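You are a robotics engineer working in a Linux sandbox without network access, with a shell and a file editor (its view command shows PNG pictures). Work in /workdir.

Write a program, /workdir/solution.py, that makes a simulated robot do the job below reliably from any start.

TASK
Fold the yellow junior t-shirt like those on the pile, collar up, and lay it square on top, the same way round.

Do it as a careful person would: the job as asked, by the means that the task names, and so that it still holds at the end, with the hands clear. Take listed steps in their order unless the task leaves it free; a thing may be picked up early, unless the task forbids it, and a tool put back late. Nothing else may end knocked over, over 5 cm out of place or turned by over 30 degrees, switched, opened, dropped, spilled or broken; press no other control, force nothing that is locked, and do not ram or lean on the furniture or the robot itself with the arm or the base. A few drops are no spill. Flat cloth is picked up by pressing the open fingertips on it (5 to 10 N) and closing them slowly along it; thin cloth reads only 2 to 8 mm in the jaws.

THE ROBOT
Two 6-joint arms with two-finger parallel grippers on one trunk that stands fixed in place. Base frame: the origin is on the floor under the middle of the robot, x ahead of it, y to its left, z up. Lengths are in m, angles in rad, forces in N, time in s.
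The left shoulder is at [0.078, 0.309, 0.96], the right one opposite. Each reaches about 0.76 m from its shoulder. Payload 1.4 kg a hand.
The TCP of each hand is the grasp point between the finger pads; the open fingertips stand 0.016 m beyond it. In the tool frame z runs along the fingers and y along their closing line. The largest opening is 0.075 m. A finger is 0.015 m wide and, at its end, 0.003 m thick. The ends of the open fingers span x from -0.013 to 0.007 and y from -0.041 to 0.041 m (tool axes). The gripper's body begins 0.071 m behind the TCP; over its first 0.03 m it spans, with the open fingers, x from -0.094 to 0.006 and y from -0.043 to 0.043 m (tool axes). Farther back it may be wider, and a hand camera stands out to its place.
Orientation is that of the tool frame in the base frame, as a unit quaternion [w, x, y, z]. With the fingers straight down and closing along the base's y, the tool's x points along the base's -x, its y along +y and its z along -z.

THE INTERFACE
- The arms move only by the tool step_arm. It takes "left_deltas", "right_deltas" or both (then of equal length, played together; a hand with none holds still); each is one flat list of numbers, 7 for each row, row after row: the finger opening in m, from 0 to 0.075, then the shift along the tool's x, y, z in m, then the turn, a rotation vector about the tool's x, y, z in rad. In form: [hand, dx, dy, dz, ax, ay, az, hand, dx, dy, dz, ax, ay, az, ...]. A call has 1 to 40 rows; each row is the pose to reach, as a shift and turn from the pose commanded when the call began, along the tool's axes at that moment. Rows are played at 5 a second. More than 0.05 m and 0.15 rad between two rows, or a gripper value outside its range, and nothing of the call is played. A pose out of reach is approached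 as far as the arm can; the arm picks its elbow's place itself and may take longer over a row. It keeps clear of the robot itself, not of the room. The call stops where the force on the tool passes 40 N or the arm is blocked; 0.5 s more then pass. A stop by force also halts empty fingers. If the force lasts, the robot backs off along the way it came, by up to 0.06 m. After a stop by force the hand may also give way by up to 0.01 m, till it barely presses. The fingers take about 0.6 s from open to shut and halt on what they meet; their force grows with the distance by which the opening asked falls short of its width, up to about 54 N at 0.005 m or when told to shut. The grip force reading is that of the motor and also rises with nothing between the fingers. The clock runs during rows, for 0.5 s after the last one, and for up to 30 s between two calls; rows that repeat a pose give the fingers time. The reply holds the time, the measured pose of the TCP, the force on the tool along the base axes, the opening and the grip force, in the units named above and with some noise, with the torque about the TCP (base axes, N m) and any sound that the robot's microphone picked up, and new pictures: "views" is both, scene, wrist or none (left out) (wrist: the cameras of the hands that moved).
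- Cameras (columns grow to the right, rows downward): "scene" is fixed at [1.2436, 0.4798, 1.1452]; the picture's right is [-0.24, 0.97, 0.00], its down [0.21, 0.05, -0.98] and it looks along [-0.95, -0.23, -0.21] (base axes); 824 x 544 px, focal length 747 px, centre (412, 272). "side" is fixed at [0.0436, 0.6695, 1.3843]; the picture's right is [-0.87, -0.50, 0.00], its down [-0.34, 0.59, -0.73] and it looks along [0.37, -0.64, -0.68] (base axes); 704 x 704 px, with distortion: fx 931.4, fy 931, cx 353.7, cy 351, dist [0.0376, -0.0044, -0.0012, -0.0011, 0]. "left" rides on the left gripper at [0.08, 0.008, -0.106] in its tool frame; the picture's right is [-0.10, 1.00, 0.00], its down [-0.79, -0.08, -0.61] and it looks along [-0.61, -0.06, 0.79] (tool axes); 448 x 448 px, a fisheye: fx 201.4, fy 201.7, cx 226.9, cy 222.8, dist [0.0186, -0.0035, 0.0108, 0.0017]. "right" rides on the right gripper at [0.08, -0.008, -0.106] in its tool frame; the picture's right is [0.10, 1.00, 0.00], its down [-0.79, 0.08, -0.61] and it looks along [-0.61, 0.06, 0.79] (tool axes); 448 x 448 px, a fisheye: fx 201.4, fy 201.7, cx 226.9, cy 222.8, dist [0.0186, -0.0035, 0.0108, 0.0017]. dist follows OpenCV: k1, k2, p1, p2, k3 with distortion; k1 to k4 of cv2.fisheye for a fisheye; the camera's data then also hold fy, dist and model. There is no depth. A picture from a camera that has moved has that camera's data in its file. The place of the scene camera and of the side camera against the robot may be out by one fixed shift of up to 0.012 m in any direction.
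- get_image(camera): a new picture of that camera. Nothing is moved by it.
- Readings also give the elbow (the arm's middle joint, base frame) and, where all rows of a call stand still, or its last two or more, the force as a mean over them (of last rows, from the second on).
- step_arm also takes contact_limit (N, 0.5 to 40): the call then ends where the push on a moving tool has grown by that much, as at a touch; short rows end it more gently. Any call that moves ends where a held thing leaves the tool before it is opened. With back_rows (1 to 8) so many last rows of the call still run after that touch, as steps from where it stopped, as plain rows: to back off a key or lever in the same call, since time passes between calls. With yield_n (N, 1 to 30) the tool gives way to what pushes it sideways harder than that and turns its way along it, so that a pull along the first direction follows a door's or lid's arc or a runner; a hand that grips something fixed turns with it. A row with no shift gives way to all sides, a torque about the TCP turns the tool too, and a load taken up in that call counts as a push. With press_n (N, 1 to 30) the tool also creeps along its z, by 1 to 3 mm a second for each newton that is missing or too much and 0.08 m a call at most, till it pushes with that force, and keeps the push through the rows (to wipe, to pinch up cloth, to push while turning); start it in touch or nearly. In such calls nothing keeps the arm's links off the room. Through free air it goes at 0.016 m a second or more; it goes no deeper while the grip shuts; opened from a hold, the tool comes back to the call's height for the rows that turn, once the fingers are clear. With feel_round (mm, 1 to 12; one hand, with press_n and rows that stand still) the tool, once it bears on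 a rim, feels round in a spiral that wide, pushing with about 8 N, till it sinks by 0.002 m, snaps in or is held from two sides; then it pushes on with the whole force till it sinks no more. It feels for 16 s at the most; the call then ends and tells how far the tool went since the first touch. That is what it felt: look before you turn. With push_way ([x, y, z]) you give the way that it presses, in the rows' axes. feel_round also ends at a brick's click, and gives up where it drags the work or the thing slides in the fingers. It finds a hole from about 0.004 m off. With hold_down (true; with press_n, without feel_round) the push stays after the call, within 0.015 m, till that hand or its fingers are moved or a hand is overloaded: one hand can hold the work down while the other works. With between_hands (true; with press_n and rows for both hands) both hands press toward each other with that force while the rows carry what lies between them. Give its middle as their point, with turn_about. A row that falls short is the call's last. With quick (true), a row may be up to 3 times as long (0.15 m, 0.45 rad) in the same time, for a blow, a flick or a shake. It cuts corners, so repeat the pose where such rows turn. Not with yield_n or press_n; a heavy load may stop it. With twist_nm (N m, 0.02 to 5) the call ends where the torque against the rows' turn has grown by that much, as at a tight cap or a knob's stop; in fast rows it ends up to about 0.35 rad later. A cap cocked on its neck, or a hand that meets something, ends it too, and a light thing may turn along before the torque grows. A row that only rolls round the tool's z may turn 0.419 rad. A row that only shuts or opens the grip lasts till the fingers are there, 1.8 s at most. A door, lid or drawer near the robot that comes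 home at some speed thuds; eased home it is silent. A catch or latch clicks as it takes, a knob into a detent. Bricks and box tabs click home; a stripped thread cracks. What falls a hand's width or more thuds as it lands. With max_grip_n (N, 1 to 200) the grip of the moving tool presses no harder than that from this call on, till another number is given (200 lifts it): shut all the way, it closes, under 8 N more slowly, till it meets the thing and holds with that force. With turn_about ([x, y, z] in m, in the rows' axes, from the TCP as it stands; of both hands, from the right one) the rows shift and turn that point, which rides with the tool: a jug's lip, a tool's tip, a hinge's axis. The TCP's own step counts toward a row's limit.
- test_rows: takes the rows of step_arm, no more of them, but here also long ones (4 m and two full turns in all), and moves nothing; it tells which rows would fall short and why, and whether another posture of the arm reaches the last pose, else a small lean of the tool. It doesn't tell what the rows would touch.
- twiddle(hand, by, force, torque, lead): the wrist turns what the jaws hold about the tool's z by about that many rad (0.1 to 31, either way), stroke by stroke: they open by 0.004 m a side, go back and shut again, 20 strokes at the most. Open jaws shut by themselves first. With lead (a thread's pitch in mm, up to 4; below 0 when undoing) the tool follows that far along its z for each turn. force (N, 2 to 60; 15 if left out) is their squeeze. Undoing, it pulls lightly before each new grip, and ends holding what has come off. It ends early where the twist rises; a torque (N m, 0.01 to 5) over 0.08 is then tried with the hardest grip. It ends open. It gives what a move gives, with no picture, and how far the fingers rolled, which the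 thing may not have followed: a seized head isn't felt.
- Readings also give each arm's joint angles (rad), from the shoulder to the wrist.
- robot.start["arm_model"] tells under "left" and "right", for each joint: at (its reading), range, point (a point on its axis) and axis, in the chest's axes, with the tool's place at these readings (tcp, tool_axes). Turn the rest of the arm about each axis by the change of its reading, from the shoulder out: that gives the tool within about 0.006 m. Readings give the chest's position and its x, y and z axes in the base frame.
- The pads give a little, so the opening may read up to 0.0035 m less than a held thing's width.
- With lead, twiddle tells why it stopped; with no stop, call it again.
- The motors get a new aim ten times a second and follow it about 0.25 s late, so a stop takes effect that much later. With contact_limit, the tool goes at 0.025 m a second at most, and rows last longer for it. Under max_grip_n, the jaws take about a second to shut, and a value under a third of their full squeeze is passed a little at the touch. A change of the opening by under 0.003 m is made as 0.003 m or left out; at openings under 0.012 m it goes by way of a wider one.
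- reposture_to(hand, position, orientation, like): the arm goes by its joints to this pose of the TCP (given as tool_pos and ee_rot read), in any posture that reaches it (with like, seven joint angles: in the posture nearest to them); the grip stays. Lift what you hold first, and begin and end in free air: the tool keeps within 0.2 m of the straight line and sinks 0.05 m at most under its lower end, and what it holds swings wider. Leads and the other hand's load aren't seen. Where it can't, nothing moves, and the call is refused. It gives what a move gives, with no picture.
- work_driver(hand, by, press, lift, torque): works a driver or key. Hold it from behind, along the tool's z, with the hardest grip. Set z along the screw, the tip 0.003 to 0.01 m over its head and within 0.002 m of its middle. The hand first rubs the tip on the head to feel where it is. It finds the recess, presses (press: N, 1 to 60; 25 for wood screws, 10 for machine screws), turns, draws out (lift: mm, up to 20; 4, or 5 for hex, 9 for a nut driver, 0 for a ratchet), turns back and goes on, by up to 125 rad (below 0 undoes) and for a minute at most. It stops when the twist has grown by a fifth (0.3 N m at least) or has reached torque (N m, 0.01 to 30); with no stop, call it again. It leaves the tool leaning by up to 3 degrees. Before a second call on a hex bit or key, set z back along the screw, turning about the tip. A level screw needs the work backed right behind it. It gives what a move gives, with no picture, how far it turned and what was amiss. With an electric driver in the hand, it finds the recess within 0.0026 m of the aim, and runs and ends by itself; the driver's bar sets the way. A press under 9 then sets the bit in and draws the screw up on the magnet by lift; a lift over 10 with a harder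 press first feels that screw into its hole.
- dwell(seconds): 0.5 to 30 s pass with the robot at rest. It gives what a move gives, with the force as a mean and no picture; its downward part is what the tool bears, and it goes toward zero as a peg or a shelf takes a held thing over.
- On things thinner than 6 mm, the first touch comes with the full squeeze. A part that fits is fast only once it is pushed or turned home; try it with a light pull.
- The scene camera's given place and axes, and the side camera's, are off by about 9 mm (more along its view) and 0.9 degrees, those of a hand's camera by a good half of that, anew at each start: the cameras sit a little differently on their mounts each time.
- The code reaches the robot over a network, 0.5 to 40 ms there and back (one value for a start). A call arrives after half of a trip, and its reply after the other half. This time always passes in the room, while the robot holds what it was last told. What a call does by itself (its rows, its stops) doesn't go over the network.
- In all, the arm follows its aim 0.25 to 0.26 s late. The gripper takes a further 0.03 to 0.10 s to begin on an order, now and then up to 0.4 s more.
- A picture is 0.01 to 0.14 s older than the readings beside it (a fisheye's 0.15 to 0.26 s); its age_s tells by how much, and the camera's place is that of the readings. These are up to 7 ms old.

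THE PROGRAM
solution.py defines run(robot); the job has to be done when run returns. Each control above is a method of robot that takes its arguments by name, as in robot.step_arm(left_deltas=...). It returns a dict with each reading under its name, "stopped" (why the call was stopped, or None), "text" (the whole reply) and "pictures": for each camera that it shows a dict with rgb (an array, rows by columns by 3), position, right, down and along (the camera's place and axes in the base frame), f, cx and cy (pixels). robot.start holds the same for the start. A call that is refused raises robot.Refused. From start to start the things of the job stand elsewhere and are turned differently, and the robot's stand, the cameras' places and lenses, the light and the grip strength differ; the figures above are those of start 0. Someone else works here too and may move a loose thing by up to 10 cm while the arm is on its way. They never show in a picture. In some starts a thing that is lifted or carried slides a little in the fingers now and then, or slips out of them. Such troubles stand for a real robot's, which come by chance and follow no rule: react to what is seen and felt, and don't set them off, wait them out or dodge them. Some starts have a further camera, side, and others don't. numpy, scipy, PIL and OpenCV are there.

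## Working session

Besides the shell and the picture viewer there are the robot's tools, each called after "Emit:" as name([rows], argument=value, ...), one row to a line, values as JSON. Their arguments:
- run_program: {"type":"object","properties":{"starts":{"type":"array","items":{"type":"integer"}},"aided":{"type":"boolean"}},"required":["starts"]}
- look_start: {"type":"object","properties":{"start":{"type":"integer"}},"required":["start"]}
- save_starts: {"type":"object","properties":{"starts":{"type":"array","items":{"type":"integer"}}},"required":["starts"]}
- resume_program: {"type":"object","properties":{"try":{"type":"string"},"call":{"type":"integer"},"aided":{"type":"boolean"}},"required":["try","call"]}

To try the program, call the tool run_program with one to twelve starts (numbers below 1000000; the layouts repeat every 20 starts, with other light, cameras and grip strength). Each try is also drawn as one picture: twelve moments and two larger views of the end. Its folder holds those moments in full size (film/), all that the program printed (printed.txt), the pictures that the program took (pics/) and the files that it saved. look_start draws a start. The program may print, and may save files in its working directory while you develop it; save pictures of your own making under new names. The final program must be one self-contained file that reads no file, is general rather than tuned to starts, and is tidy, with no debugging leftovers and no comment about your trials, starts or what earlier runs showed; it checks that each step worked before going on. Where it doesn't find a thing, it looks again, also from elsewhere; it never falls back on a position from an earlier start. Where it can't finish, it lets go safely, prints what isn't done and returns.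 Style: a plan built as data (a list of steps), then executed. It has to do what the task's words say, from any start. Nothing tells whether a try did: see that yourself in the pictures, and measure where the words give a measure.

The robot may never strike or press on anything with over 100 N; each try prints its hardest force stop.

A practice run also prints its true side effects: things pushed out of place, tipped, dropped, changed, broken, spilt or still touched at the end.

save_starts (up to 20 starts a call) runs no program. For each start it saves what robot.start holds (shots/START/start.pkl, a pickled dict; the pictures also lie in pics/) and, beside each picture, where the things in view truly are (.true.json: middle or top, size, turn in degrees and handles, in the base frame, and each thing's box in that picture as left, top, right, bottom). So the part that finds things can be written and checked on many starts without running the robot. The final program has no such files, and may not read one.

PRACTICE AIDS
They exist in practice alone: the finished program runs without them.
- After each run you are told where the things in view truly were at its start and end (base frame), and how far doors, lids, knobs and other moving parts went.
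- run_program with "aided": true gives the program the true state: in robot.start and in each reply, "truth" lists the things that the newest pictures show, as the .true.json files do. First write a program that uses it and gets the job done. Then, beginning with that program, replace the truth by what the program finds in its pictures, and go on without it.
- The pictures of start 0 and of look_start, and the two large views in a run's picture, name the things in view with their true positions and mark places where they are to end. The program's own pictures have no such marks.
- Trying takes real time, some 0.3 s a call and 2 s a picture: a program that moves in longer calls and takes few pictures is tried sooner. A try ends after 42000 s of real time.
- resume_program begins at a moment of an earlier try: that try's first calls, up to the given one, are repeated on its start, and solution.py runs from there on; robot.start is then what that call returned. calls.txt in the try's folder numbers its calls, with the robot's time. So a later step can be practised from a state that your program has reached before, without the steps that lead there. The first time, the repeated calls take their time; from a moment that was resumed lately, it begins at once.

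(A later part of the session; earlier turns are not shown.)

```bash
cd /workdir; cat src/a_head.py src/b_arm.py
```

```text
"""Fold the loose t-shirt like those on the pile and lay it square on top."""
import re
from collections import namedtuple

import cv2
import numpy as np
from numpy import radians as rad
from scipy import ndimage
from scipy.optimize import least_squares, minimize
from scipy.spatial import ConvexHull
from scipy.spatial.transform import Rotation

HANDS = ("left", "right")
TABLE = 0.738  # height of the table top
TRAVEL = 0.90  # fingertips at this height clear all that lies on the table
PILE_TOP = 0.802
HALF = np.array([0.1145, 0.0945])  # half the pile's length and width
FOLD_LINE = 0.098  # from the shirt's middle to where its side is folded under
PRINT_LEVEL = 0.793  # height of the print on the pile
# The middles of the print's flag and green from the middle of a folded shirt: toward the collar, to the left.
FLAG, GREEN = np.array([0.003, -0.007, 0.0]), np.array([-0.056, 0.0015, 0.0])
UP = np.array([0.0, 0.0, 1.0])

Pose = namedtuple("Pose", "tip frame")
Place = namedtuple("Place", "middle heading")  # on the table; a shirt's heading points to its collar


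class Setback(Exception):
    """A step did not work and has to be done again."""


class Crumpled(Setback):
    """The shirt has to be opened out anew."""


def other(hand):
    return HANDS[hand == "left"]


def unit(angle):
    return np.stack([np.cos(angle), np.sin(angle), np.zeros_like(angle, float)], -1)


def at(point, z):
    return np.array([point[0], point[1], z])


def bearing(vector):
    return np.arctan2(vector[..., 1], vector[..., 0])


def wrap(angle):
    return (angle + np.pi) % (2 * np.pi) - np.pi


def length(vector):
    return np.linalg.norm(vector, axis=-1)


def combinations(*values):
    """Every combination of the values, as one flat array for each."""
    return [grid.ravel() for grid in np.meshgrid(*values, indexing="ij")]


def select(record, index):
    return type(record)(*(field[index] for field in record))


def turn(axis, angle):
    """Rotation matrices about the base axis 0, 1 or 2."""
    angle = np.asarray(angle, float)
    i, j = (axis + 1) % 3, (axis + 2) % 3
    matrix = np.zeros(angle.shape + (3, 3))
    matrix[..., axis, axis] = 1
    matrix[..., i, i] = matrix[..., j, j] = np.cos(angle)
    matrix[..., j, i] = np.sin(angle)
    matrix[..., i, j] = -np.sin(angle)
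    return matrix


def spin(vector):
    """Rotation matrices from rotation vectors."""
    vector = np.asarray(vector, float)
    return Rotation.from_rotvec(vector.reshape(-1, 3)).as_matrix().reshape(vector.shape + (3,))


def rotvec(first, second):
    """The turn from one frame to another, in the axes of the first."""
    return Rotation.from_matrix(np.swapaxes(first, -1, -2) @ second).as_rotvec()


def downward(yaw, tilt=0.0, toward=None):
    """Fingers down, the camera looking along yaw; then the tips swung by tilt toward a heading."""
    toward = yaw if toward is None else toward
    return turn(2, toward) @ turn(1, -tilt) @ turn(2, yaw - toward) @ np.diag([-1.0, 1.0, -1.0])


def abreast(middle, ahead, width, lean=0.0, tilt=0.0):
    """Both hands side by side, cameras outward, the tips leaning together and tilted ahead."""
    swing = spin(-tilt * unit(ahead + np.pi / 2))
    return {hand: Pose(middle + side * width / 2 * unit(ahead + np.pi / 2),
                       swing @ downward(ahead - side * np.pi / 2, lean))
            for hand, side, lean in zip(HANDS, (1, -1), np.broadcast_to(lean, 2))}
# ---------------------------------------------------------------- the arms

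class Arm:
    """Kinematics of one arm. Joints: heading, shoulder, elbow, wrist pitch, wrist yaw, roll."""

    UPPER, FORE, BEND, WRIST, SHOULDER = 0.264, 0.2522, 0.24, 0.0739, 0.02
    TIP = np.array([-0.003, 0.0, 0.016])  # fingertip from the TCP, tool axes
    HAND = np.array([0.0437, 0.0, 0.1665]) + TIP  # fingertip from the wrist
    LOW = np.array([-2.5, -1.5, 0.0, -1.536, -1.536, -2.059])
    HIGH = np.array([2.5, 2.059, 3.054, 1.536, 1.536, 2.059])
    STIFFNESS = np.array([46.0, 70.0, 65.0, 20.0, 10.0, 4.0])
    # How far friction keeps each joint behind its aim, at least and for the weight it bears; how far it sags.
    FRICTION, FRICTION_BY_WEIGHT, SAG = np.array([[4.8, 2, 9, 8.5, 8, 8], [0, 9.5, 0, 0, 0, 0], [0, 2, 2, 1, 0, 0]]) / 1000
    # Outermost points of the hand from the fingertip: camera, rail ends, motor.
    CORNERS = np.array([[0.086, 0, -0.138], [-0.037, 0.065, -0.116], [-0.037, -0.065, -0.116],
                        [-0.087, 0, -0.116]])
    # The arm as balls: link, centre in the link's axes, radius.
    BALLS = np.array([
        (0, 0, 0, .12, .04), (0, 0, 0, .2, .046), (0, 0, 0, .273, .062),
        (1, -.035, 0, .06, .062), (1, -.032, 0, .121, .04), (1, 0, 0, .186, .036),
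        (2, 0, 0, .013, .048), (2, 0, 0, .083, .036), (2, -.069, 0, .076, .034),
        (3, -.047, 0, -.14, .034), (3, -.05, .03, -.095, .028), (3, -.05, -.03, -.095, .028),
        (3, -.085, 0, -.095, .02), (3, .085, 0, -.13, .018), (3, -.02, 0, -.05, .022),
        (3, 0, 0, -.01, .01)])
    # Errors found by calibration: joint zeros, sag under weight, camera turn, camera shift, base shift.
    USUAL = np.r_[np.zeros(6), rad([0, 0.25, -1.3, 0.6, 0.5, 0]), np.zeros(9)]
    SPREAD = np.r_[[0.04] * 6, rad([0.01, 0.1, 0.4, 0.3, 0.5, 0.3]), [0.007] * 3, [0.004] * 3, [0.01] * 3]

    def __init__(self, hand):
        self.nominal_base = np.array([0.06, 0.3 if hand == "left" else -0.3, 0.96])
        self.errors = self.USUAL.copy()
        self.parked = self.solve(self.base * [1, 1.4, 1] + [0.3, 0, 0], downward(0))[0]

    @property
    def base(self):
        return self.nominal_base + self.errors[18:]

    def links(self, q):
        """Origin and frame of upper arm, forearm, wrist and hand (the last at the fingertip)."""
        heading = turn(2, q[..., 0])
        upper = heading @ turn(1, q[..., 1])
        fore = upper @ turn(1, q[..., 2] - self.BEND)
        wrist = upper @ turn(1, q[..., 2] + q[..., 3])
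        tool = wrist @ turn(0, -q[..., 4]) @ turn(2, q[..., 5])
        shoulder = self.base + self.SHOULDER * heading[..., 0]
        elbow = shoulder + self.UPPER * upper[..., 2]
        hinge = elbow + self.FORE * fore[..., 2]
        tip = hinge + self.WRIST * wrist[..., 2] + tool @ self.HAND
        return [Pose(shoulder, upper), Pose(elbow, fore), Pose(hinge, wrist), Pose(tip, tool)]

    def pose(self, q):
        return self.links(q)[3]

    def solve(self, tip, frame):
        """Joints for a pose, and the arm's length that is left to spare."""
        wrist = tip - frame @ self.HAND - self.base
        heading = np.arctan2(wrist[..., 1], wrist[..., 0])
        local = turn(2, -heading) @ frame
        pitch = np.arctan2(local[..., 0, 2], local[..., 2, 2]) % (2 * np.pi)
        local = turn(1, -pitch) @ local
        yaw = np.arcsin(np.clip(local[..., 1, 2], -1, 1))
        roll = np.arctan2(-local[..., 0, 1], local[..., 0, 0])
        out = np.hypot(wrist[..., 0], wrist[..., 1]) - self.SHOULDER - self.WRIST * np.sin(pitch)
        up = wrist[..., 2] - self.WRIST * np.cos(pitch)
        span = np.hypot(out, up)
        bend = np.arccos(np.clip((span ** 2 - self.UPPER ** 2 - self.FORE ** 2)
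                                 / (2 * self.UPPER * self.FORE), -1, 1))
        shoulder = np.arctan2(out, up) - np.arctan2(self.FORE * np.sin(bend),
                                                    self.UPPER + self.FORE * np.cos(bend))
        elbow = bend + self.BEND
        q = np.stack([heading, shoulder, elbow, pitch - shoulder - elbow, yaw, roll], -1)
        return q, self.UPPER + self.FORE - span

    def freedom(self, q, spare, tip, frame):
        """How far a posture is from joint limits, full stretch and the robot's own beam."""
        read = q - self.errors[:6]
        limits = (np.minimum(read - self.LOW, self.HIGH - read) * [1, 1, 1, 1, 1, 2]).min(-1)
        points = tip[..., None, :] + np.vstack([self.CORNERS, np.zeros(3)]) @ np.swapaxes(frame, -1, -2)
        beam = np.maximum(points[..., 0] - 0.185, abs(points[..., 1]) - 0.53).min(-1)
        wrist = (tip - frame @ self.HAND - [0.205, np.inf, 0.89]).max(-1)
        return np.minimum(limits, 8 * np.minimum(spare, np.minimum(beam, wrist)))

    def postures(self, tip, frame):
        """Joints, frames and freedom for poses, the roll being given up where it runs out."""
        roll = self.solve(tip, frame)[0][..., 5] - self.errors[5]
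        frame = frame @ turn(2, np.clip(roll, -2, 2) - roll)
        q, spare = self.solve(tip, frame)
        return q, frame, self.freedom(q, spare, np.broadcast_to(tip, q.shape[:-1] + (3,)), frame)

    def balls(self, q):
        """The balls' centres where the robot itself takes them to be."""
        links = self.links(q - self.errors[:6])
        return np.stack([links[int(b[0])].tip + links[int(b[0])].frame @ b[1:4] for b in self.BALLS], -2) - self.errors[18:]

    def axes(self, q):
        """A point on each joint's axis, and its direction."""
        upper, fore, wrist, hand = self.links(q)
        centre = wrist.tip + self.WRIST * wrist.frame[..., 2]
        across = upper.frame[..., 1]
        return (np.stack([self.base + 0 * centre, upper.tip, fore.tip, wrist.tip, centre, centre], -2),
                np.stack([UP + 0 * centre, across, across, across, -wrist.frame[..., 0],
                          hand.frame[..., 2]], -2))

    def torques(self, q, point, force):
        points, directions = self.axes(q)
        return (np.cross(point[..., None, :] - points, force) * directions).sum(-1)

    def weight(self, q):
        """The torque of the arm's weight in each joint, as a share of its usual size."""
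        points = self.axes(q)[0]
        hand = points[..., 4, :] + self.pose(q).frame @ [0.005, 0, 0.05]
        masses = [(points[..., 1:3, :].mean(-2), 1.4, 2), (points[..., 2:4, :].mean(-2), 1.0, 3),
                  (points[..., 4, :], 0.8, 4), (hand, 0.7, 6)]
        total = sum(self.torques(q, centre, -9.8 * mass * UP) * (np.arange(6) < borne_by)
                    for centre, mass, borne_by in masses)
        return total / [1, 8, 5, 1, 0.5, 0.5]

    def misreading(self, q):
        """True joint angles less those that the motors read."""
        return self.errors[:6] + self.errors[6:12] * self.weight(q)

    def as_read(self, q):
        return q - self.misreading(q - self.misreading(q))

    def pressing(self, q, force):
        """The aim under which the soft arm stays at q and pushes with that force."""
        return q + self.torques(q, self.pose(q).tip, force[..., None, :]) / self.STIFFNESS

    def trailing(self, path):
        """By how much the joints stay short of their aim along a path, from its second posture on."""
        senses = np.tanh(np.diff(path, axis=0) / (0.3 * length(np.diff(self.pose(path).tip, axis=0))[:, None] + 1e-6))
        return np.vstack([np.zeros(6), (self.FRICTION + self.FRICTION_BY_WEIGHT * self.weight(path[1:])) * senses - self.SAG])


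def gap(left, right):
    """Clearance between two arms given as balls."""
    radii = Arm.BALLS[:, 4]
    distance = np.linalg.norm(left[..., :, None, :] - right[..., None, :, :], axis=-1)
    return (distance - radii[:, None] - radii).min((-1, -2))


class Motion:
    """Moves the arms. Poses are true ones; what the motors are told is corrected for their errors."""

    LEANS = rad(np.array([(out, side) for out in np.arange(-40, 105, 4) for side in np.arange(-32, 33, 8)]))
    GAP = 0.028
    log = staticmethod(lambda *a: None)  # DEV
    trace = []  # DEV
    CLEAR = 0.003

    def __init__(self, robot):
        self.robot = robot
        self.reply = robot.start
        self.arms = {hand: Arm(hand) for hand in HANDS}
        self.aim = {hand: self.reading(hand) for hand in HANDS}
        self.jaws = {hand: min(0.075, self.opening(hand)) for hand in HANDS}

    def reading(self, hand):
        w, x, y, z = self.reply[hand + "_ee_rot"]
        frame = Rotation.from_quat([x, y, z, w]).as_matrix()
        arm = self.arms[hand]
        return arm.solve(self.reply[hand + "_tool_pos"] + frame @ Arm.TIP + arm.errors[18:], frame)[0]

    def opening(self, hand):
        return self.reply[hand + "_opening"]

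    def aimed(self, hand):
        return self.aim[hand] + self.arms[hand].misreading(self.aim[hand])

    def reached(self, hand):
        q = self.reading(hand)
        return q + self.arms[hand].misreading(q)

    def pose(self, hand):
        return self.arms[hand].pose(self.aimed(hand))

    def tip(self, hand):
        return self.arms[hand].pose(self.reached(hand)).tip

    def lag(self, hand):
        return self.tip(hand) - self.pose(hand).tip

    def height(self, hand):
        return self.tip(hand)[2]

    def play(self, rows, jaws=None, views="none", tries=3, **options):
        """Send rows of joint angles; jaws is one opening, or one for each row."""
        count = len(next(iter(rows.values())))
        deltas, ends = {}, {}
        for hand, q in rows.items():
            arm = self.arms[hand]
            aims = arm.as_read(np.asarray(q)[:40])
            openings = np.broadcast_to(self.jaws[hand] if jaws is None else jaws, count)[:40]
            start, poses = arm.pose(self.aim[hand]), arm.pose(aims)
            shift = (poses.tip - start.tip - (poses.frame - start.frame) @ Arm.TIP) @ start.frame
            deltas[hand + "_deltas"] = np.column_stack([openings, shift, rotvec(start.frame, poses.frame)]).ravel().tolist()
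            ends[hand] = aims[-1], float(openings[-1])
        self.reply = self.robot.step_arm(views=views if count <= 40 else "none", **deltas, **options)
        stopped, short = self.reply["stopped"], re.search(r"out of reach.*?row (\d+)", self.reply["text"])
        for hand, (aim, opening) in ends.items():
            self.aim[hand], self.jaws[hand] = aim, opening
            if stopped or short:
                self.aim_anew(hand, settle=not stopped)
        if stopped or (short and not tries):
            raise Setback(f"a move ended early ({stopped or 'out of reach'})")
        if short or count > 40:
            first, lead = (min(int(short[1]), count - 1), 3) if short else (40, 1)
            rest = {hand: [*np.linspace(self.aimed(hand), q[first], lead + 1)[1:], *q[first + 1:]] for hand, q in rows.items()}
            if np.ndim(jaws):
                jaws = [jaws[first]] * lead + list(jaws[first + 1:])
            self.play(rest, jaws, views, tries - bool(short), **options)

    def aim_anew(self, hand, settle):
        """Take up the aim from where the hand is; after a pose out of reach the robot has to be told so."""
        self.aim[hand] = self.reading(hand)
        if settle:
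            try:
                position, orientation, like = (np.asarray(self.reply[f"{hand}_{name}"]).tolist()
                                               for name in ("tool_pos", "ee_rot", "joint angles"))
                self.reply = self.robot.reposture_to(hand=hand, position=position, orientation=orientation, like=like)
            except self.robot.Refused:
                pass

    def follow(self, paths, speed, hold=0, **options):
        """Play closely spaced joint paths at a steady pace."""
        pace = 1e-6
        for hand, q in paths.items():
            tip, frame = self.arms[hand].pose(q)
            shifts = np.linalg.norm(np.diff(tip - frame @ Arm.TIP, axis=0), axis=1)
            turns = np.linalg.norm(rotvec(frame[:-1], frame[1:]), axis=1)
            pace = np.maximum(pace, np.maximum(shifts / (speed / 5), turns / 0.13))
        clock = np.r_[0, np.cumsum(pace)]
        count = int(np.ceil(clock[-1]))
        times = np.arange(1, count + hold + 1) / count * clock[-1]
        self.play({hand: np.column_stack([np.interp(times, clock, joint) for joint in q.T])
                   for hand, q in paths.items()}, **options)

    def options(self, hand, pose, level, before=None, line=np.zeros(3)):
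        """Postures that lean away from a pose, with the cost of each; turning a line that the hand holds costs extra."""
        arm = self.arms[hand]
        heading = bearing(pose.tip - arm.base)
        leans = self.LEANS @ [unit(heading - np.pi / 2), unit(heading)]
        q, frame, freedom = arm.postures(pose.tip, spin(leans) @ pose.frame)
        lowest = pose.tip[2] + (frame[:, 2] @ Arm.CORNERS.T).min(-1)
        fault = 40 * np.maximum(0, 0.1 - freedom) + 150 * np.maximum(0, TABLE + 0.025 - lowest)
        cost = self.LEANS ** 2 @ [1, 1.5] + level * frame[:, 2, 1] ** 2 + length(frame @ (line @ pose.frame) - line) ** 2 + fault
        if before is not None:
            cost = cost + 0.3 * ((q - before) ** 2).sum(-1)
        return q, cost

    def parking(self):
        """The one posture of each hand that is out of the way."""
        return {hand: (arm.parked[None], np.zeros(1)) for hand, arm in self.arms.items()}

    def pick(self, options):
        """The cheapest of the hands' postures that keep the arms apart, and their cost."""
        best = []
        for hand in HANDS:
            q, cost = options.get(hand, (self.aimed(hand)[None], np.zeros(1)))
            order = np.argsort(cost)[:60]
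            best.append((q[order], cost[order]))
        for count in (1, 12, 60):
            left, right = (self.arms[hand].balls(q[:count]) for hand, (q, _) in zip(HANDS, best))
            tight = np.maximum(0, self.GAP - gap(left[:, None], right[None]))
            if not tight.all():
                break
        total = best[0][1][:count, None] + best[1][1][None, :count] + 150 * tight
        picks = np.unravel_index(total.argmin(), total.shape)
        return {hand: q[i] for hand, (q, _), i in zip(HANDS, best, picks) if hand in options}, total.min()

    def choose(self, poses, level=0.0, before=None, straight=False):
        """Joints as near to the poses as reach and room allow, and their cost; straight spares the line between the hands."""
        line = 1.5 * unit(bearing(poses["left"].tip - poses["right"].tip)) if straight else np.zeros(3)
        return self.pick({hand: self.options(hand, pose, level, before and before[hand], line)
                          for hand, pose in poses.items()})

    def carry(self, waypoints, speed=0.15, exact=False, **options):
        """Move the fingertips along straight lines through waypoints, each a pose for each hand."""
        last = {hand: self.pose(hand) for hand in waypoints[0]}
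        chosen = [{hand: self.aimed(hand) for hand in last}]
        for goal in waypoints:
            shifts = {hand: goal[hand].tip - last[hand].tip for hand in last}
            turns = {hand: rotvec(last[hand].frame, goal[hand].frame) for hand in last}
            count = int(max(length(shifts[hand]) / 0.03 + length(turns[hand]) / 0.25 for hand in last)) + 1
            for share in np.arange(1, count + 1) / count:
                poses = {hand: Pose(tip + share * shifts[hand], frame @ spin(share * turns[hand]))
                         for hand, (tip, frame) in last.items()}
                chosen.append(self.choose(poses, before=chosen[-1], straight=exact)[0])
            last = goal
        paths = {hand: np.array([q[hand] for q in chosen]) for hand in last}
        self.follow({hand: q + exact * self.arms[hand].trailing(q) for hand, q in paths.items()}, speed, **options)

    def sweep(self, hand, poses, forces, speed, steer=0.0):
        """Move a fingertip exactly from pose to pose, making up for friction, for the forces it exerts,
        and for that share of its drift."""
        arm, start, before, drift = self.arms[hand], self.reached(hand), np.zeros(3), np.zeros(3)
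        for tip, frame, force in zip(*poses, forces):
            end = arm.solve(tip - drift, frame)[0]
            q = arm.solve(np.linspace(arm.pose(start).tip, tip - drift, 9), arm.pose(np.linspace(start, end, 9)).frame)[0]
            aims = arm.pressing(q, np.linspace(before, force, 9)) + arm.trailing(q)
            self.follow({hand: np.vstack([self.aimed(hand), aims[1:]])}, speed)
            start, before, drift = end, force, np.clip(drift + steer * (self.tip(hand) - tip), -0.012, 0.012)
            self.trace.append((hand, self.tip(hand), tip))  # DEV

    def sink(self, hand):
        """Lower a hand in small steps till it stands on the table; gives the height read there."""
        for step in range(7):
            before, (tip, frame) = self.height(hand), self.pose(hand)
            self.play({hand: [self.arms[hand].solve(tip - 0.006 * UP, frame)[0]]})
            self.log('    sink %.4f' % (before - self.height(hand)))  # DEV
            if step and before - self.height(hand) < 0.003 and before < TABLE + 0.02:
                break
        return self.height(hand)

    def push(self, hand, poses, forces):
        """Feel for the table, then go through these poses and forces, just clear of it."""
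        self.jaws[hand] = 0.002
        self.hover({hand: select(poses, 0)})
        tip, frame = select(poses, [0, 0])
        self.sweep(hand, Pose(tip + np.outer([0.05, 0.013], UP), frame), np.zeros((2, 3)), 0.08)
        level = self.sink(hand) - tip[0, 2]
        self.log('    level %.4f' % level)  # DEV
        poses = Pose(poses.tip + (self.CLEAR + (level if -0.008 < level < 0.016 else 0)) * UP, poses.frame)
        self.trace.clear()  # DEV
        self.sweep(hand, poses, forces, 0.06, 0.7)
        self.report({hand: (poses, forces)})  # DEV
        self.rise([hand])

    def drag(self, hand, spot, way, distance, force):
        """Press the closed fingertips on what lies at a pose, and draw them along in short steps, ever harder till they move."""
        self.jaws[hand] = 0.002
        self.hover({hand: spot})
        self.touch({hand: spot})
        arm, start, gone, pull = self.arms[hand], self.tip(hand), -0.01, 0.0
        while gone < distance - 0.008 and pull < 17:
            aim = arm.pressing(arm.solve(start + (gone + 0.01) * way, spot.frame)[0], pull * way - force * UP)
            self.follow({hand: np.array([self.aimed(hand), aim])}, 0.08)
            before, gone = gone, (self.tip(hand) - start) @ way
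            pull += gone - before < 0.006
        self.log('    dragged', pull, self.tip(hand) - start)  # DEV
        self.follow({hand: np.array([self.aimed(hand), self.reached(hand)])}, 0.1)
        self.rise([hand])

    def shift(self, shifts, speed=0.15, **options):
        """Move hands by a vector each, without turning them."""
        poses = {hand: self.pose(hand) for hand in shifts}
        self.carry([{hand: Pose(tip + shifts[hand], frame) for hand, (tip, frame) in poses.items()}],
                   speed, **options)

    def glide(self, joints, **options):
        """Go through free air by the joints, on a route that keeps the arms apart and off the work."""
        start = {hand: self.aimed(hand) for hand in HANDS}
        goal = {**start, **joints}
        parked = {hand: arm.parked for hand, arm in self.arms.items()}
        detours = [[], [{**start, "left": goal["left"]}], [{**start, "right": goal["right"]}],
                   [{**start, "left": parked["left"]}, {**goal, "left": parked["left"]}],
                   [{**start, "right": parked["right"]}, {**goal, "right": parked["right"]}], [parked]]
        routes = []
        for detour in detours:
            stops = [start, *detour, goal]
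            paths = {hand: np.vstack([np.linspace(a[hand], b[hand], 30) for a, b in zip(stops, stops[1:])])
                     for hand in HANDS}
            routes.append((self.hazard(paths), len(routes), paths))
            if routes[-1][0] < 0.002:
                break
        paths = min(routes)[2]
        self.follow({hand: q for hand, q in paths.items() if hand in joints or np.ptp(q, axis=0).any()},
                    0.22, **options)

    def hazard(self, paths):
        """By how much a route comes too near the other arm, the robot's beam or the work."""
        def worse(values, enough):
            return max(0, min(enough, values[0], values[-1]) - values.min())

        total = worse(gap(*(self.arms[hand].balls(paths[hand]) for hand in HANDS)), self.GAP)
        for hand, q in paths.items():
            tip, frame = self.arms[hand].pose(q)
            total += worse(tip[:, 2], TRAVEL - 0.03) + worse(self.arms[hand].freedom(q, 1, tip, frame), 0.05)
        return total

    def hover(self, spots):
        """Go to above these poses; a hand with none goes out of the way."""
        options = self.parking()
        for hand, (tip, frame) in spots.items():
            options[hand] = self.options(hand, Pose(at(tip, max(TRAVEL - 0.01, tip[2] + 0.05)), frame), 0)
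        self.glide(self.pick(options)[0])

    def rise(self, hands):
        self.shift({hand: max(0.02, TRAVEL - self.pose(hand).tip[2]) * UP for hand in hands}, 0.12)

    def touch(self, spots):
        """Lower the fingertips till they meet what lies at these poses; gives how they trailed in the air."""
        self.carry([{hand: Pose(tip + 0.03 * UP, frame) for hand, (tip, frame) in spots.items()}], 0.12, hold=1)
        lags = {hand: self.lag(hand) for hand in spots}
        free = dict(spots)
        for height in np.arange(0.002, -0.035, -0.008):
            self.follow({hand: np.array([self.aimed(hand), self.arms[hand].solve(tip - lags[hand] + height * UP, frame)[0]])
                         for hand, (tip, frame) in free.items()}, 0.06)
            free = {hand: spot for hand, spot in free.items() if (self.lag(hand) - lags[hand])[2] < 0.004}
            if not free:
                return lags
        raise Setback("the fingertips met nothing")

    def levelled(self, spots, pile):
        """Poses near these, clear of the pile, in which both fingertips of each hand are on one level, and their cost."""
        options, twists = self.parking(), rad([0, -20, 20, -40, 40])
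        for hand, (tip, frame) in spots.items():
            q, costs = zip(*(self.options(hand, Pose(tip, turn(2, twist) @ frame), 12) for twist in twists))
            q, costs = np.concatenate(q), (costs + 1.5 * twists[:, None] ** 2).ravel()
            frames = self.arms[hand].pose(q).frame
            overhang = frames[..., 2] @ frame[:, 0]  # the fingers' wide backs would catch cloth
            corners = tip + Arm.CORNERS @ frames.transpose(0, 2, 1)
            bump = np.minimum(pile.depth(corners) + 0.04, PILE_TOP + 0.035 - corners[..., 2]).max(1)
            options[hand] = q, costs + 5 * np.maximum(0, overhang - 0.35) + 150 * np.maximum(0, bump)
        joints, cost = self.pick(options)
        return {hand: self.arms[hand].pose(joints[hand]) for hand in spots}, cost

    def pinch(self, spots, jaws, force=8.0):
        """Press the open fingertips on the cloth at these poses and close them along it."""
        self.jaws.update(dict.fromkeys(spots, jaws))
        self.hover(spots)
        lags = self.touch(spots)
        rows = {}
        for hand, (tip, frame) in spots.items():
            arm = self.arms[hand]
            tip = at(tip, min(self.height(hand), tip[2] + 0.008)) - lags[hand] * [1, 1, 0.5]
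            aim = arm.pressing(arm.solve(tip, frame)[0], -force * UP)
            rows[hand] = [(self.aimed(hand) + aim) / 2] + [aim - [0, 0.0005 * row, 0, 0, 0, 0] for row in range(7)]
        self.play(rows, [jaws] * 2 + [0] * 6, max_grip_n=40)

    def pat(self, point, pile):
        """Press lightly on a point on the pile, with the hand that reaches it best."""
        spots, _ = min((self.levelled({hand: Pose(point, downward(bearing(point - arm.base)))}, pile)
                        for hand, arm in self.arms.items()), key=lambda choice: choice[1])
        self.jaws.update(dict.fromkeys(spots, 0.03))
        self.hover(spots)
        self.carry([spots], 0.06, hold=5)
        self.log('    pat', [(h, self.height(h) - PILE_TOP) for h in spots])  # DEV
        self.rise(spots)

    def tension(self):
        """By how much the cloth between the hands holds them back."""
        across = self.pose("left").tip - self.pose("right").tip
        return (self.lag("right") - self.lag("left")) @ across / length(across)

    def let_go(self, hands, jaws=0.03):
        """Open the fingers, draw them back out of the cloth and rise."""
        self.play({hand: [self.aimed(hand)] * 3 for hand in hands}, jaws)
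        self.shift({hand: -0.05 * self.pose(hand).frame[:, 2] for hand in hands}, 0.1)
        self.rise(hands)
```

```bash
cd /workdir; cat src/c_view.py src/d_find.py
```

```text
# ---------------------------------------------------------------- the hand cameras

class Lens:
    """A hand camera: its fisheye and where it rides on the hand."""

    JAWS = 0.015  # pictures are taken at this opening
    # The outline of the own gripper in the picture.
    GRIPPER = np.array([[200, 187], [250, 187], [264, 214], [305, 258], [318, 295], [345, 315], [347, 358],
                        [305, 380], [310, 448], [150, 448], [155, 382], [116, 358], [114, 318], [140, 292],
                        [150, 258], [188, 215]])

    def __init__(self, picture, hand):
        self.centre, self.focal = np.array([picture["cx"], picture["cy"]]), np.array([picture["f"], picture["fy"]])
        self.distortion = [*picture["dist"][::-1], 1]
        axes = Rotation.from_matrix(np.column_stack([picture[k] for k in ("right", "down", "along")])).as_matrix()
        self.mount = Pose((picture["position"] - hand.tip) @ hand.frame, hand.frame.T @ axes)
        self.sight = self.rays(np.indices(picture["rgb"].shape[:2])[::-1].transpose(1, 2, 0))
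        self.clear = cv2.fillPoly((self.sight[..., 2] > np.cos(1.09)).astype(np.uint8), [self.GRIPPER], 0)

    def bend(self, angle):
        return angle * np.polyval(self.distortion, angle ** 2)

    def rays(self, pixels):
        """Unit rays in the camera's axes."""
        flat = (pixels - self.centre) / self.focal
        seen = length(flat)[..., None] + 1e-12
        angles = np.linspace(0, 1.4, 400)
        angle = np.interp(seen, self.bend(angles), angles)
        return np.concatenate([np.sin(angle) * flat / seen, np.cos(angle)], -1)

    def pixels(self, rays):
        radius = length(rays[..., :2])[..., None] + 1e-12
        angle = np.minimum(np.arctan2(radius, rays[..., 2:]), 1.6)
        return self.bend(angle) * rays[..., :2] / radius * self.focal + self.centre

    def vantages(self, arm, points, over):
        """Postures for a look at the points from above a spot, with the cost of each."""
        shifts = np.arange(-0.15, 0.16, 0.05)
        yaw, tilt, x, y, z = combinations(rad(np.arange(-90, 91, 30)), rad(np.arange(-15, 61, 15)),
                                          shifts, shifts, [1.04, 1.09, 1.14])
        heading = bearing(over - arm.base)
        places = at(over, 0) + np.column_stack([x, y, z])
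        frames = downward(heading + yaw, tilt, heading)
        tips = places - frames @ self.mount.tip
        q, _, freedom = arm.postures(tips, frames)
        pixels = self.pixels((points - places[:, None]) @ frames @ self.mount.frame)
        depth = cv2.distanceTransform(np.pad(self.clear, 1), cv2.DIST_L2, 3)[1:-1, 1:-1]
        shown = np.minimum(1, cv2.remap(depth, pixels.astype(np.float32), None, cv2.INTER_LINEAR) / 20).mean(1)
        fault = 40 * np.maximum(0, 0.15 - freedom) + 100 * np.maximum(0, TRAVEL - tips[:, 2])
        return q, 3 * (1 - shown) + 12 * (x ** 2 + y ** 2) + z - 1 + 0.02 * yaw ** 2 + fault


class View:
    """A picture from a hand camera, with the camera's true place."""

    def __init__(self, hand, lens, rgb, readings, arms):
        self.hand, self.lens, self.rgb, self.q = hand, lens, rgb, readings[hand]
        self.weight = arms[hand].weight(self.q)
        tip, frame = arms[hand].pose(self.q)
        self.position, self.axes = tip + frame @ lens.mount.tip, frame @ lens.mount.frame
        self.clear = self.unobstructed(readings, arms)
        self.yellow, self.red, self.green = self.colours()

    def pixels(self, points):
        return self.lens.pixels((points - self.position) @ self.axes)

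    def sample(self, image, points):
        """The image's values where the points (a grid of them) appear."""
        return cv2.remap(image.astype(np.float32), self.pixels(points).astype(np.float32), None, cv2.INTER_LINEAR)

    def ground(self, pixels, z):
        """The points at height z that the pixels show."""
        rays = self.lens.rays(np.asarray(pixels, float)) @ self.axes.T
        return self.position + rays * (z - self.position[2]) / np.minimum(rays[..., 2:], -1e-3)

    def unobstructed(self, readings, arms):
        """The pixels that show neither the lens's rim nor the robot's arms."""
        clear = self.lens.clear > 0
        arm, q = arms[other(self.hand)], readings[other(self.hand)]
        for centre, radius in zip(arm.balls(q + arm.errors[:6]), Arm.BALLS[:, 4] + 0.025):
            local = (centre - self.position) @ self.axes
            distance = np.linalg.norm(local)
            clear &= self.lens.sight @ local < np.sqrt(max(distance ** 2 - radius ** 2, 0))
        return clear

    def colours(self):
        """Masks of the shirts and of the red and the green of their print, with the colour cast taken out."""
        rgb = cv2.GaussianBlur(self.rgb, (0, 0), 0.7).astype(np.float32) + 4
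        below = self.clear & (self.lens.sight @ self.axes[2] < -0.4)
        pale = below & (rgb.min(-1) > 0.7 * rgb.max(-1))
        grey = np.median(rgb[pale], axis=0) if pale.sum() > 500 else np.full(3, 128.0)
        red, green, blue = np.moveaxis(rgb / grey, -1, 0)
        strongest = np.maximum(red, green)
        limit = np.where(rgb.max(-1) > 250, 0.85, 0.62)
        yellow = self.clear & (strongest > 0.16) & ((blue < limit * strongest) | (red < 0.88 * green))
        holes, _ = ndimage.label(ndimage.binary_fill_holes(yellow) & ~yellow)
        yellow |= (np.bincount(holes.ravel()) < 200)[holes]
        inner = ndimage.binary_erosion(yellow)
        tone = np.log(red / green)
        tone -= np.median(tone[inner & below]) if (inner & below).sum() > 500 else 0.18
        return yellow, inner & (tone > 0.27), inner & (tone < -0.19)

    def landmarks(self):
        """Rays and descriptors of landmarks, and whether each belongs to the room rather than a shirt."""
        grey = cv2.createCLAHE(2, (4, 4)).apply(cv2.cvtColor(self.rgb, cv2.COLOR_RGB2GRAY))
        points, looks = cv2.SIFT_create(700, contrastThreshold=0.02).detectAndCompute(grey, self.clear.astype(np.uint8))
        pixels = np.array([point.pt for point in points]).reshape(-1, 2) - 0.25
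        looks = np.sqrt(looks / looks.sum(1, keepdims=True)) if points else np.zeros((0, 128))
        near_cloth = ndimage.binary_dilation(self.yellow, iterations=8)
        return self.lens.rays(pixels), looks, ~near_cloth[tuple(pixels.astype(int).T[::-1])]


def shared_landmarks(first, second, landmarks):
    """Pairs of rays under which two views see the same landmarks."""
    (rays, looks, _), (other_rays, other_looks, _) = landmarks[first], landmarks[second]
    if min(len(rays), len(other_rays)) < 6:
        return np.zeros((0, 2, 3))
    likeness = looks @ other_looks.T
    index, partner = np.arange(len(likeness)), likeness.argmax(1)
    mutual = likeness.argmax(0)[partner] == index
    best = likeness[index, partner]
    likeness[index, partner] = 0
    pairs = np.stack([rays, other_rays[partner]], 1)
    baseline = second.position - first.position
    miss = (np.cross(baseline, pairs[:, 0] @ first.axes.T) * (pairs[:, 1] @ second.axes.T)).sum(1)
    good = mutual & (1 - best < 0.55 * (1 - likeness.max(1))) & (abs(miss) < 0.16 * length(baseline))
    return pairs[good][:50] if good.sum() >= 6 and length(baseline) > 0.04 else pairs[:0]


def fingertip_ray(views):
    """The ray to the point between the fingertips, which stay dark in all pictures of one camera."""
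    left, top = 186, 170
    lit = np.percentile([view.rgb[top:top + 62, left:left + 80].max(-1) for view in views], 80, axis=0)
    lit = cv2.resize(lit, None, fx=4, fy=4, interpolation=cv2.INTER_CUBIC)
    labels, count = ndimage.label(lit < (np.percentile(lit[-50:], 20) + np.percentile(lit[:100], 25)) / 2)
    if count < 2:
        return None
    ends = []
    for label in np.argsort(np.bincount(labels.ravel())[1:])[-2:] + 1:
        rows, columns = np.nonzero(labels == label)
        ends.append([columns[rows < rows.min() + 16].mean(), rows.min()])
    ends = (np.array(ends) + 0.5) / 4 - 0.5 + [left, top]
    return views[0].lens.rays(ends.mean(0)) if 18 < abs(ends[0, 0] - ends[1, 0]) < 34 else None


class Calibration:
    """Finds the arms' errors from landmarks that several pictures share."""

    EDGE = np.array([0.010, 0.0, 0.0])  # the fingertips' edge that the camera sees, from their middle

    def __init__(self, arms):
        self.arms = arms
        self.views = []
        self.landmarks = {}
        self.links = np.zeros((0, 2), int)
        self.rays = np.zeros((0, 2, 3))
        self.fingertips = {}
        self.ties = []

    def forget_shirts(self):
        """Drop the landmarks on the shirts, which may have moved since."""
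        self.landmarks = {view: [part[marks[2]] for part in marks] for view, marks in self.landmarks.items()}

    def add(self, view):
        self.landmarks[view] = view.landmarks()
        for number, earlier in enumerate(self.views):
            pairs = shared_landmarks(earlier, view, self.landmarks)
            self.rays = np.concatenate([self.rays, pairs])
            self.links = np.concatenate([self.links, np.tile([number, len(self.views)], (len(pairs), 1))])
        self.views.append(view)

    def tie(self, views, pixels, z):
        """Note that these pixels all show one point on the level z."""
        if len(views) > 1:
            self.ties.append(([self.views.index(view) for view in views],
                              np.array([view.lens.rays(pixel) for view, pixel in zip(views, pixels)]), z))

    def cameras(self, errors, views):
        """Places and axes of the cameras under these errors, and how far the fingertips are misread."""
        places, axes, offsets = np.zeros((len(views), 3)), np.zeros((len(views), 3, 3)), np.zeros((len(views), 3))
        for hand, own in zip(HANDS, errors.reshape(2, -1)):
            index = [i for i, view in enumerate(views) if view.hand == hand]
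            if index:
                q, weight = np.array([views[i].q for i in index]), np.array([views[i].weight for i in index])
                mount = views[index[0]].lens.mount
                tip, tool = self.arms[hand].pose(q + own[:6] + own[6:12] * weight)
                places[index] = tip + tool @ (mount.tip + own[15:18]) + own[18:] - self.arms[hand].errors[18:]
                axes[index] = tool @ spin(own[12:15]) @ mount.frame
                offsets[index] = tip + own[18:] - self.arms[hand].pose(q).tip
        return places, axes, offsets

    def misses(self, places, axes):
        """By what angle each pair of rays fails to meet."""
        rays = np.einsum("nkij,nkj->nki", axes[self.links], self.rays)
        normals = np.cross((places[self.links[:, 1]] - places[self.links[:, 0]])[:, None], rays)
        return (normals[:, 0] * rays[:, 1]).sum(1) / np.sqrt((normals ** 2).sum((1, 2)) + 1e-9)

    def tie_misses(self, places, axes):
        """By what angles the rays to each tied point pass it."""
        misses = [np.zeros(0)]
        for index, rays, z in self.ties:
            rays = np.einsum("nij,nj->ni", axes[index], rays)
            ranges = (z - places[index, 2:]) / rays[:, 2:]
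            point = np.average(places[index] + ranges * rays, axis=0, weights=ranges[:, 0] ** -4)
            misses.append((np.cross(rays, point - places[index]) / ranges).ravel())
        return np.concatenate(misses)

    def fingertip_misses(self, errors):
        """By how far each camera's ray to its own fingertips passes them."""
        misses = []
        for hand, own in zip(HANDS, errors.reshape(2, -1)):
            mount, ray = self.fingertips[hand]
            if ray is not None:
                misses.extend(np.cross(spin(own[12:15]) @ mount.frame @ ray, self.EDGE - mount.tip - own[15:18]))
        return np.array(misses)

    def fit(self, tolerances=(0.06, 0.03, 0.015, 0.008, 0.006, 0.005, 0.005)):
        usual, spread = np.tile(Arm.USUAL, 2), np.tile(Arm.SPREAD, 2)
        for hand in HANDS:
            if hand not in self.fingertips:
                views = [view for view in self.views if view.hand == hand]
                self.fingertips[hand] = views[0].lens.mount, fingertip_ray(views)

        def residuals(errors):
            places, axes, offsets = self.cameras(errors, self.views)
            return np.r_[self.misses(places, axes) / 0.005, self.tie_misses(places, axes) / 0.002,
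                         offsets.ravel() / 0.004 / np.sqrt(len(offsets)),
                         self.fingertip_misses(errors) / 0.0007, (errors - usual) / spread]

        errors = np.concatenate([self.arms[hand].errors for hand in HANDS])
        matched = len(self.links)
        tied = matched + sum(rays.size for _, rays, _ in self.ties)
        for tolerance in tolerances:
            now = residuals(errors)
            slopes = np.array([residuals(errors + 1e-4 * step) - now for step in np.diag(spread)]) / 1e-4
            trust = np.ones(len(now))
            trust[:matched] = (1 + (now[:matched] * 0.005 / tolerance) ** 2) ** -2
            trust[matched:tied] = 1 / (1 + abs(now[matched:tied]) * 0.002 / tolerance)
            errors = errors - spread * np.linalg.solve((slopes * trust) @ slopes.T, (slopes * trust) @ now)
        for hand, own in zip(HANDS, errors.reshape(2, -1)):
            self.arms[hand].errors = own
        self.place(self.views)

    def place(self, views):
        errors = np.concatenate([self.arms[hand].errors for hand in HANDS])
        for view, position, axes, _ in zip(views, *self.cameras(errors, views)):
            view.position, view.axes = position, axes
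# ---------------------------------------------------------------- finding things

def disc(radius):
    return np.hypot(*np.mgrid[-radius:radius + 1, -radius:radius + 1]) < radius + 0.5


class Plot:
    """A square grid on the table, for pictures from above."""

    def __init__(self, middle, reach, cell):
        self.middle, self.cell = at(middle, 0), cell
        steps = np.arange(-reach, reach + cell / 2, cell)
        self.points = self.middle + np.stack(np.meshgrid(steps, steps, [0.0], indexing="ij"), -1)[:, :, 0]

    def seen(self, views, images, z):
        """Each view's image on the level z; not a number where that view is blocked."""
        points = self.points + z * UP
        return np.array([np.where(view.sample(view.clear, points) > 0.99, view.sample(image, points), np.nan)
                         for view, image in zip(views, images)])

    def cloth(self, views, z):
        """The cells on the level z that look yellow from everywhere."""
        seen = self.seen(views, [view.yellow for view in views], z)
        return (seen > 0.5).any(0) & ~(seen <= 0.5).any(0)


class Outline:
    """The convex outline of points on the table."""

    def __init__(self, points):
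        self.edges = ConvexHull(np.asarray(points)[:, :2]).equations

    def depth(self, points):
        """How far points lie inside; below zero, outside."""
        return -(points[..., :2] @ self.edges[:, :2].T + self.edges[:, 2]).max(-1)


def find_table(views, pile):
    """The table top: the rectangle round the area about the shirts that looks smooth from all sides."""
    plot = Plot(pile, 1.0, 0.005)
    logs = plot.seen(views, [np.log(view.rgb.mean(-1) + 8) for view in views], TABLE)
    slopes = np.sort(np.hypot(*np.gradient(ndimage.gaussian_filter(logs, (0, 1, 1), truncate=2), axis=(1, 2))), 0)
    slope = np.take_along_axis(slopes, np.isfinite(slopes).sum(0)[None] // 2 % len(views), 0)[0]
    near, ahead = length(plot.points - plot.middle) < 0.45, plot.points[..., 0] > 0.17
    labels, _ = ndimage.label(ndimage.binary_opening(ahead & (slope < 3 * np.nanpercentile(slope[near], 20)), disc(6)))
    top = labels == np.bincount(labels[near & (labels > 0)]).argmax()
    top |= plot.cloth(views, TABLE) & near & ahead & (length(plot.points - plot.middle) < 0.16)
    return Outline(cv2.boxPoints(cv2.minAreaRect(plot.points[top][:, :2].astype(np.float32))))


def rectangle(place, back, front, half_width):
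    """Points round a rectangle about a place, or about many."""
    along, across = combinations([back, (back + front) / 2, front], [-half_width, 0, half_width])
    offsets = np.column_stack([along, across, np.zeros(9)])
    return np.asarray(place.middle)[..., None, :] + offsets @ turn(2, -np.asarray(place.heading))


def pile_points(place):
    return rectangle(place, -HALF[0], *HALF)


Print = namedtuple("Print", "view flag green")  # a view, and the pixels of the flag and of the green under it


def blobs(view, mask, z, least, most):
    """The pixels that show the middles of the mask's patches whose area on the level z fits."""
    labels, count = ndimage.label(mask)
    rim = ndimage.binary_dilation(~view.clear, iterations=3)
    for label, box in enumerate(ndimage.find_objects(labels), 1):
        rows, columns = np.array(np.nonzero(labels[box] == label)) + [[box[0].start], [box[1].start]]
        if len(rows) >= 6 and not rim[rows, columns].any():
            pixels = np.column_stack([columns, rows])
            points = view.ground(pixels, z)
            areas = abs(np.cross(view.ground(pixels + [1, 0], z) - points, view.ground(pixels + [0, 1], z) - points)[:, 2])
            if least < areas.sum() < most:
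                yield view.pixels(areas @ points / areas.sum())


def prints(views, z, near, within):
    """Every sight of the shirts' print near a spot, taken to lie on the level z."""
    found = []
    for view in views:
        green = ndimage.binary_fill_holes(ndimage.binary_closing(view.green))
        greens = list(blobs(view, green, z, 0.0011, 0.0035))
        for flag in blobs(view, view.red, z, 0.0002, 0.0016):
            point = view.ground(flag, z)
            found += [Print(view, flag, spot) for spot in greens
                      if 0.046 < length(point - view.ground(spot, z)) < 0.07 and length(point - at(near, z)) < within]
    return found


def place_of(sights, z):
    """Where a folded shirt lies, from sights of its print; near sights count most."""
    flags, greens = (np.array([sight.view.ground(sight[part], z) for sight in sights]) for part in (1, 2))
    weights = np.linalg.norm(flags - [sight.view.position for sight in sights], axis=1) ** -4.0
    flag, green = (np.average(points, axis=0, weights=weights) for points in (flags, greens))
    heading = bearing(flag - green) - bearing(FLAG - GREEN)
    return Place(at(flag - turn(2, heading) @ FLAG, 0), wrap(heading))


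def agreeing(sights, z):
    """The largest group of sights that show the print at one place."""
    flags = np.array([sight.view.ground(sight.flag, z) for sight in sights]).reshape(-1, 3)
    close = np.linalg.norm(flags[:, None] - flags, axis=-1) < 0.045
    return [sight for sight, member in zip(sights, max(close, key=sum, default=[])) if member]


def relief(views, plot):
    """The height of the cloth on the pile: for each cell, the level on which the views' shading agrees best."""
    levels = PILE_TOP + np.arange(-0.016, 0.07, 0.002)
    shades = [np.log(view.rgb[..., :2].mean(-1) + 8) for view in views]
    scores = []
    for z in levels:
        points, patterns = plot.points + z * UP, []
        for view, shade in zip(views, shades):
            pattern = view.sample(shade, points)
            pattern -= ndimage.gaussian_filter(pattern, 2)
            patterns.append(view.sample(view.yellow, points) * pattern / np.sqrt(ndimage.gaussian_filter(pattern ** 2, 2) + 1e-5))
        scores.append(np.sum(patterns, 0) ** 2 - np.sum(np.square(patterns), 0))
    scores = ndimage.gaussian_filter(np.array(scores), (0.8, 2.5, 2.5))
    heights = np.where(scores.max(0) > 1.4, levels[scores.argmax(0)], levels[0])
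    return ndimage.grey_opening(ndimage.median_filter(heights, 7), footprint=disc(4))


def bulges(views, pile):
    """The spots where the shirt on the pile stands up, the highest first."""
    plot = Plot(pile.middle, 0.17, 0.002)
    excess = np.maximum(0, relief(views, plot) - PILE_TOP - 0.031)
    excess = ndimage.gaussian_filter(excess, 2) * (excess > 0) * (Outline(pile_points(pile)).depth(plot.points) > 0.012)
    spots = []
    while excess.any():
        spots.append(plot.points[np.unravel_index(excess.argmax(), excess.shape)])
        excess[length(plot.points - spots[-1]) < 0.045] = 0
    return spots


def rim(plot, cloth, step=0.002):
    """Evenly spaced points round the largest patch, anticlockwise, as complex numbers."""
    cells = max(cv2.findContours(cloth.astype(np.uint8), cv2.RETR_EXTERNAL, cv2.CHAIN_APPROX_NONE)[0], key=len)[:, 0]
    points = ndimage.gaussian_filter1d(plot.points[cells[:, 1], cells[:, 0]] @ [1, 1j, 0], 1, mode="wrap")
    points = np.r_[points, points[0]]
    way = np.r_[0, np.cumsum(abs(np.diff(points)))]
    return np.interp(np.arange(0, way[-1], step), way, points)


def flat(number):
    """The point or direction on the table that a complex number stands for."""
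    return np.stack([number.real, number.imag, 0 * number.real], -1)


def right_angles(points, step=0.002):
    """Where a rim makes a clean right angle: the corner, the ways of its long and short leg, and the misfit."""
    found = []
    for points, left in ((points, 1j), (points[::-1], -1j)):
        offsets = np.arange(-32, 20)
        ideal = np.where(offsets < 0, 1, left) * offsets * step
        parts = points[(np.arange(len(points))[:, None] + offsets) % len(points)]
        ways = np.exp(1j * np.angle(parts @ (ideal - ideal.mean()).conj()))
        corners = parts.mean(1) - ways * ideal.mean()
        misfits = np.sqrt((abs(parts - corners[:, None] - ways[:, None] * ideal) ** 2).mean(1))
        best = (misfits == ndimage.minimum_filter1d(misfits, 21, mode="wrap")) & (misfits < 0.003)
        found += zip(corners[best], -ways[best], left * ways[best], misfits[best])
    return found


class Shape:
    """The loose shirt as seen from above."""

    def __init__(self, views, plot, table, pile):
        self.plot, self.table = plot, table
        room = (table.depth(plot.points) > -0.06) & (Outline(pile_points(pile)).depth(plot.points) < -0.012)
        labels, _ = ndimage.label(ndimage.binary_opening(plot.cloth(views, TABLE + 0.004) & room, disc(round(0.004 / plot.cell))))
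        self.cloth = ndimage.binary_fill_holes(labels == 1 + np.bincount(labels.ravel(), minlength=2)[1:].argmax())
        self.area = self.cloth.sum() * plot.cell ** 2
        if self.area < 0.01:
            raise Setback("the loose shirt is not in sight")
        self.sights = ndimage.binary_dilation(self.cloth, iterations=25) & (
            plot.seen(views, [view.yellow for view in views], TABLE + 0.004) > 0.5)
        self.rim = rim(plot, self.cloth)
        self.middle = plot.points[self.cloth].mean(0)

    def cuff(self):
        """A corner that lies flat and looks square from most sides, and the ways of its long and short edge."""
        found = [angle for sight in self.sights if (sight & self.cloth).sum() > 700
                 for angle in right_angles(rim(self.plot, sight)) if abs(angle[0] - self.rim).min() < 0.018]
        if not found:
            return None
        corners, longs, shorts, misfits = map(np.array, zip(*found))
        votes = ((abs(corners[:, None] - corners) < 0.02) & (abs(longs[:, None] - longs) < 0.3)
                 & (abs(shorts[:, None] - shorts) < 0.3)) / (1 + (misfits / 0.0012) ** 2)
        return [flat(np.average(part, weights=max(votes, key=sum))) for part in (corners, longs, shorts)]

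    def end(self, heading):
        """The left and the right corner of the end that points against this heading."""
        points = flat(self.rim)
        along = points @ unit(heading)
        points = points[along < along.min() + 0.14]
        return [points[(points @ unit(heading + side * 0.75 * np.pi)).argmax()] for side in (1, -1)]

    def around(self, place):
        """The rim as seen from a place: ahead and to the left, as complex numbers."""
        return (self.rim - place.middle @ [1, 1j, 0]) * np.exp(-1j * place.heading)

    def squared(self, place):
        """The place, turned square to the shirt's straight edges behind it."""
        points = self.around(place)
        slants = np.angle((np.roll(points, 15) - np.roll(points, -15)) ** 4) / 4
        edges = (points.real < -0.06) & (abs(slants) < 0.3) & (self.table.depth(flat(self.rim)) > 0.015)
        return Place(place.middle, place.heading + (np.median(slants[edges]) if edges.any() else 0))

    def span(self, place, band):
        """How far the shirt reaches back and ahead along a band through a place."""
        points = self.around(place)
        points = points[abs(points.imag) < band].real
        return (points.min(), points.max()) if len(points) else (0.0, 0.0)

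    def covers(self, place, back, front, half_width):
        """The share that the shirt covers of a rectangle about a place, as far as that is on the table."""
        inside = Outline(rectangle(place, back, front, half_width)).depth(self.plot.points) > 0
        return self.cloth[inside & (self.table.depth(self.plot.points) > 0.015)].mean()

    def outermost(self, heading):
        points = flat(self.rim)
        return points[(points @ unit(heading)).argmax()]

    def outline(self):
        return Outline([self.outermost(way) for way in rad(np.arange(0, 360, 30))])

    def farthest(self, point):
        points = flat(self.rim)
        return points[length(points - point).argmax()]
```

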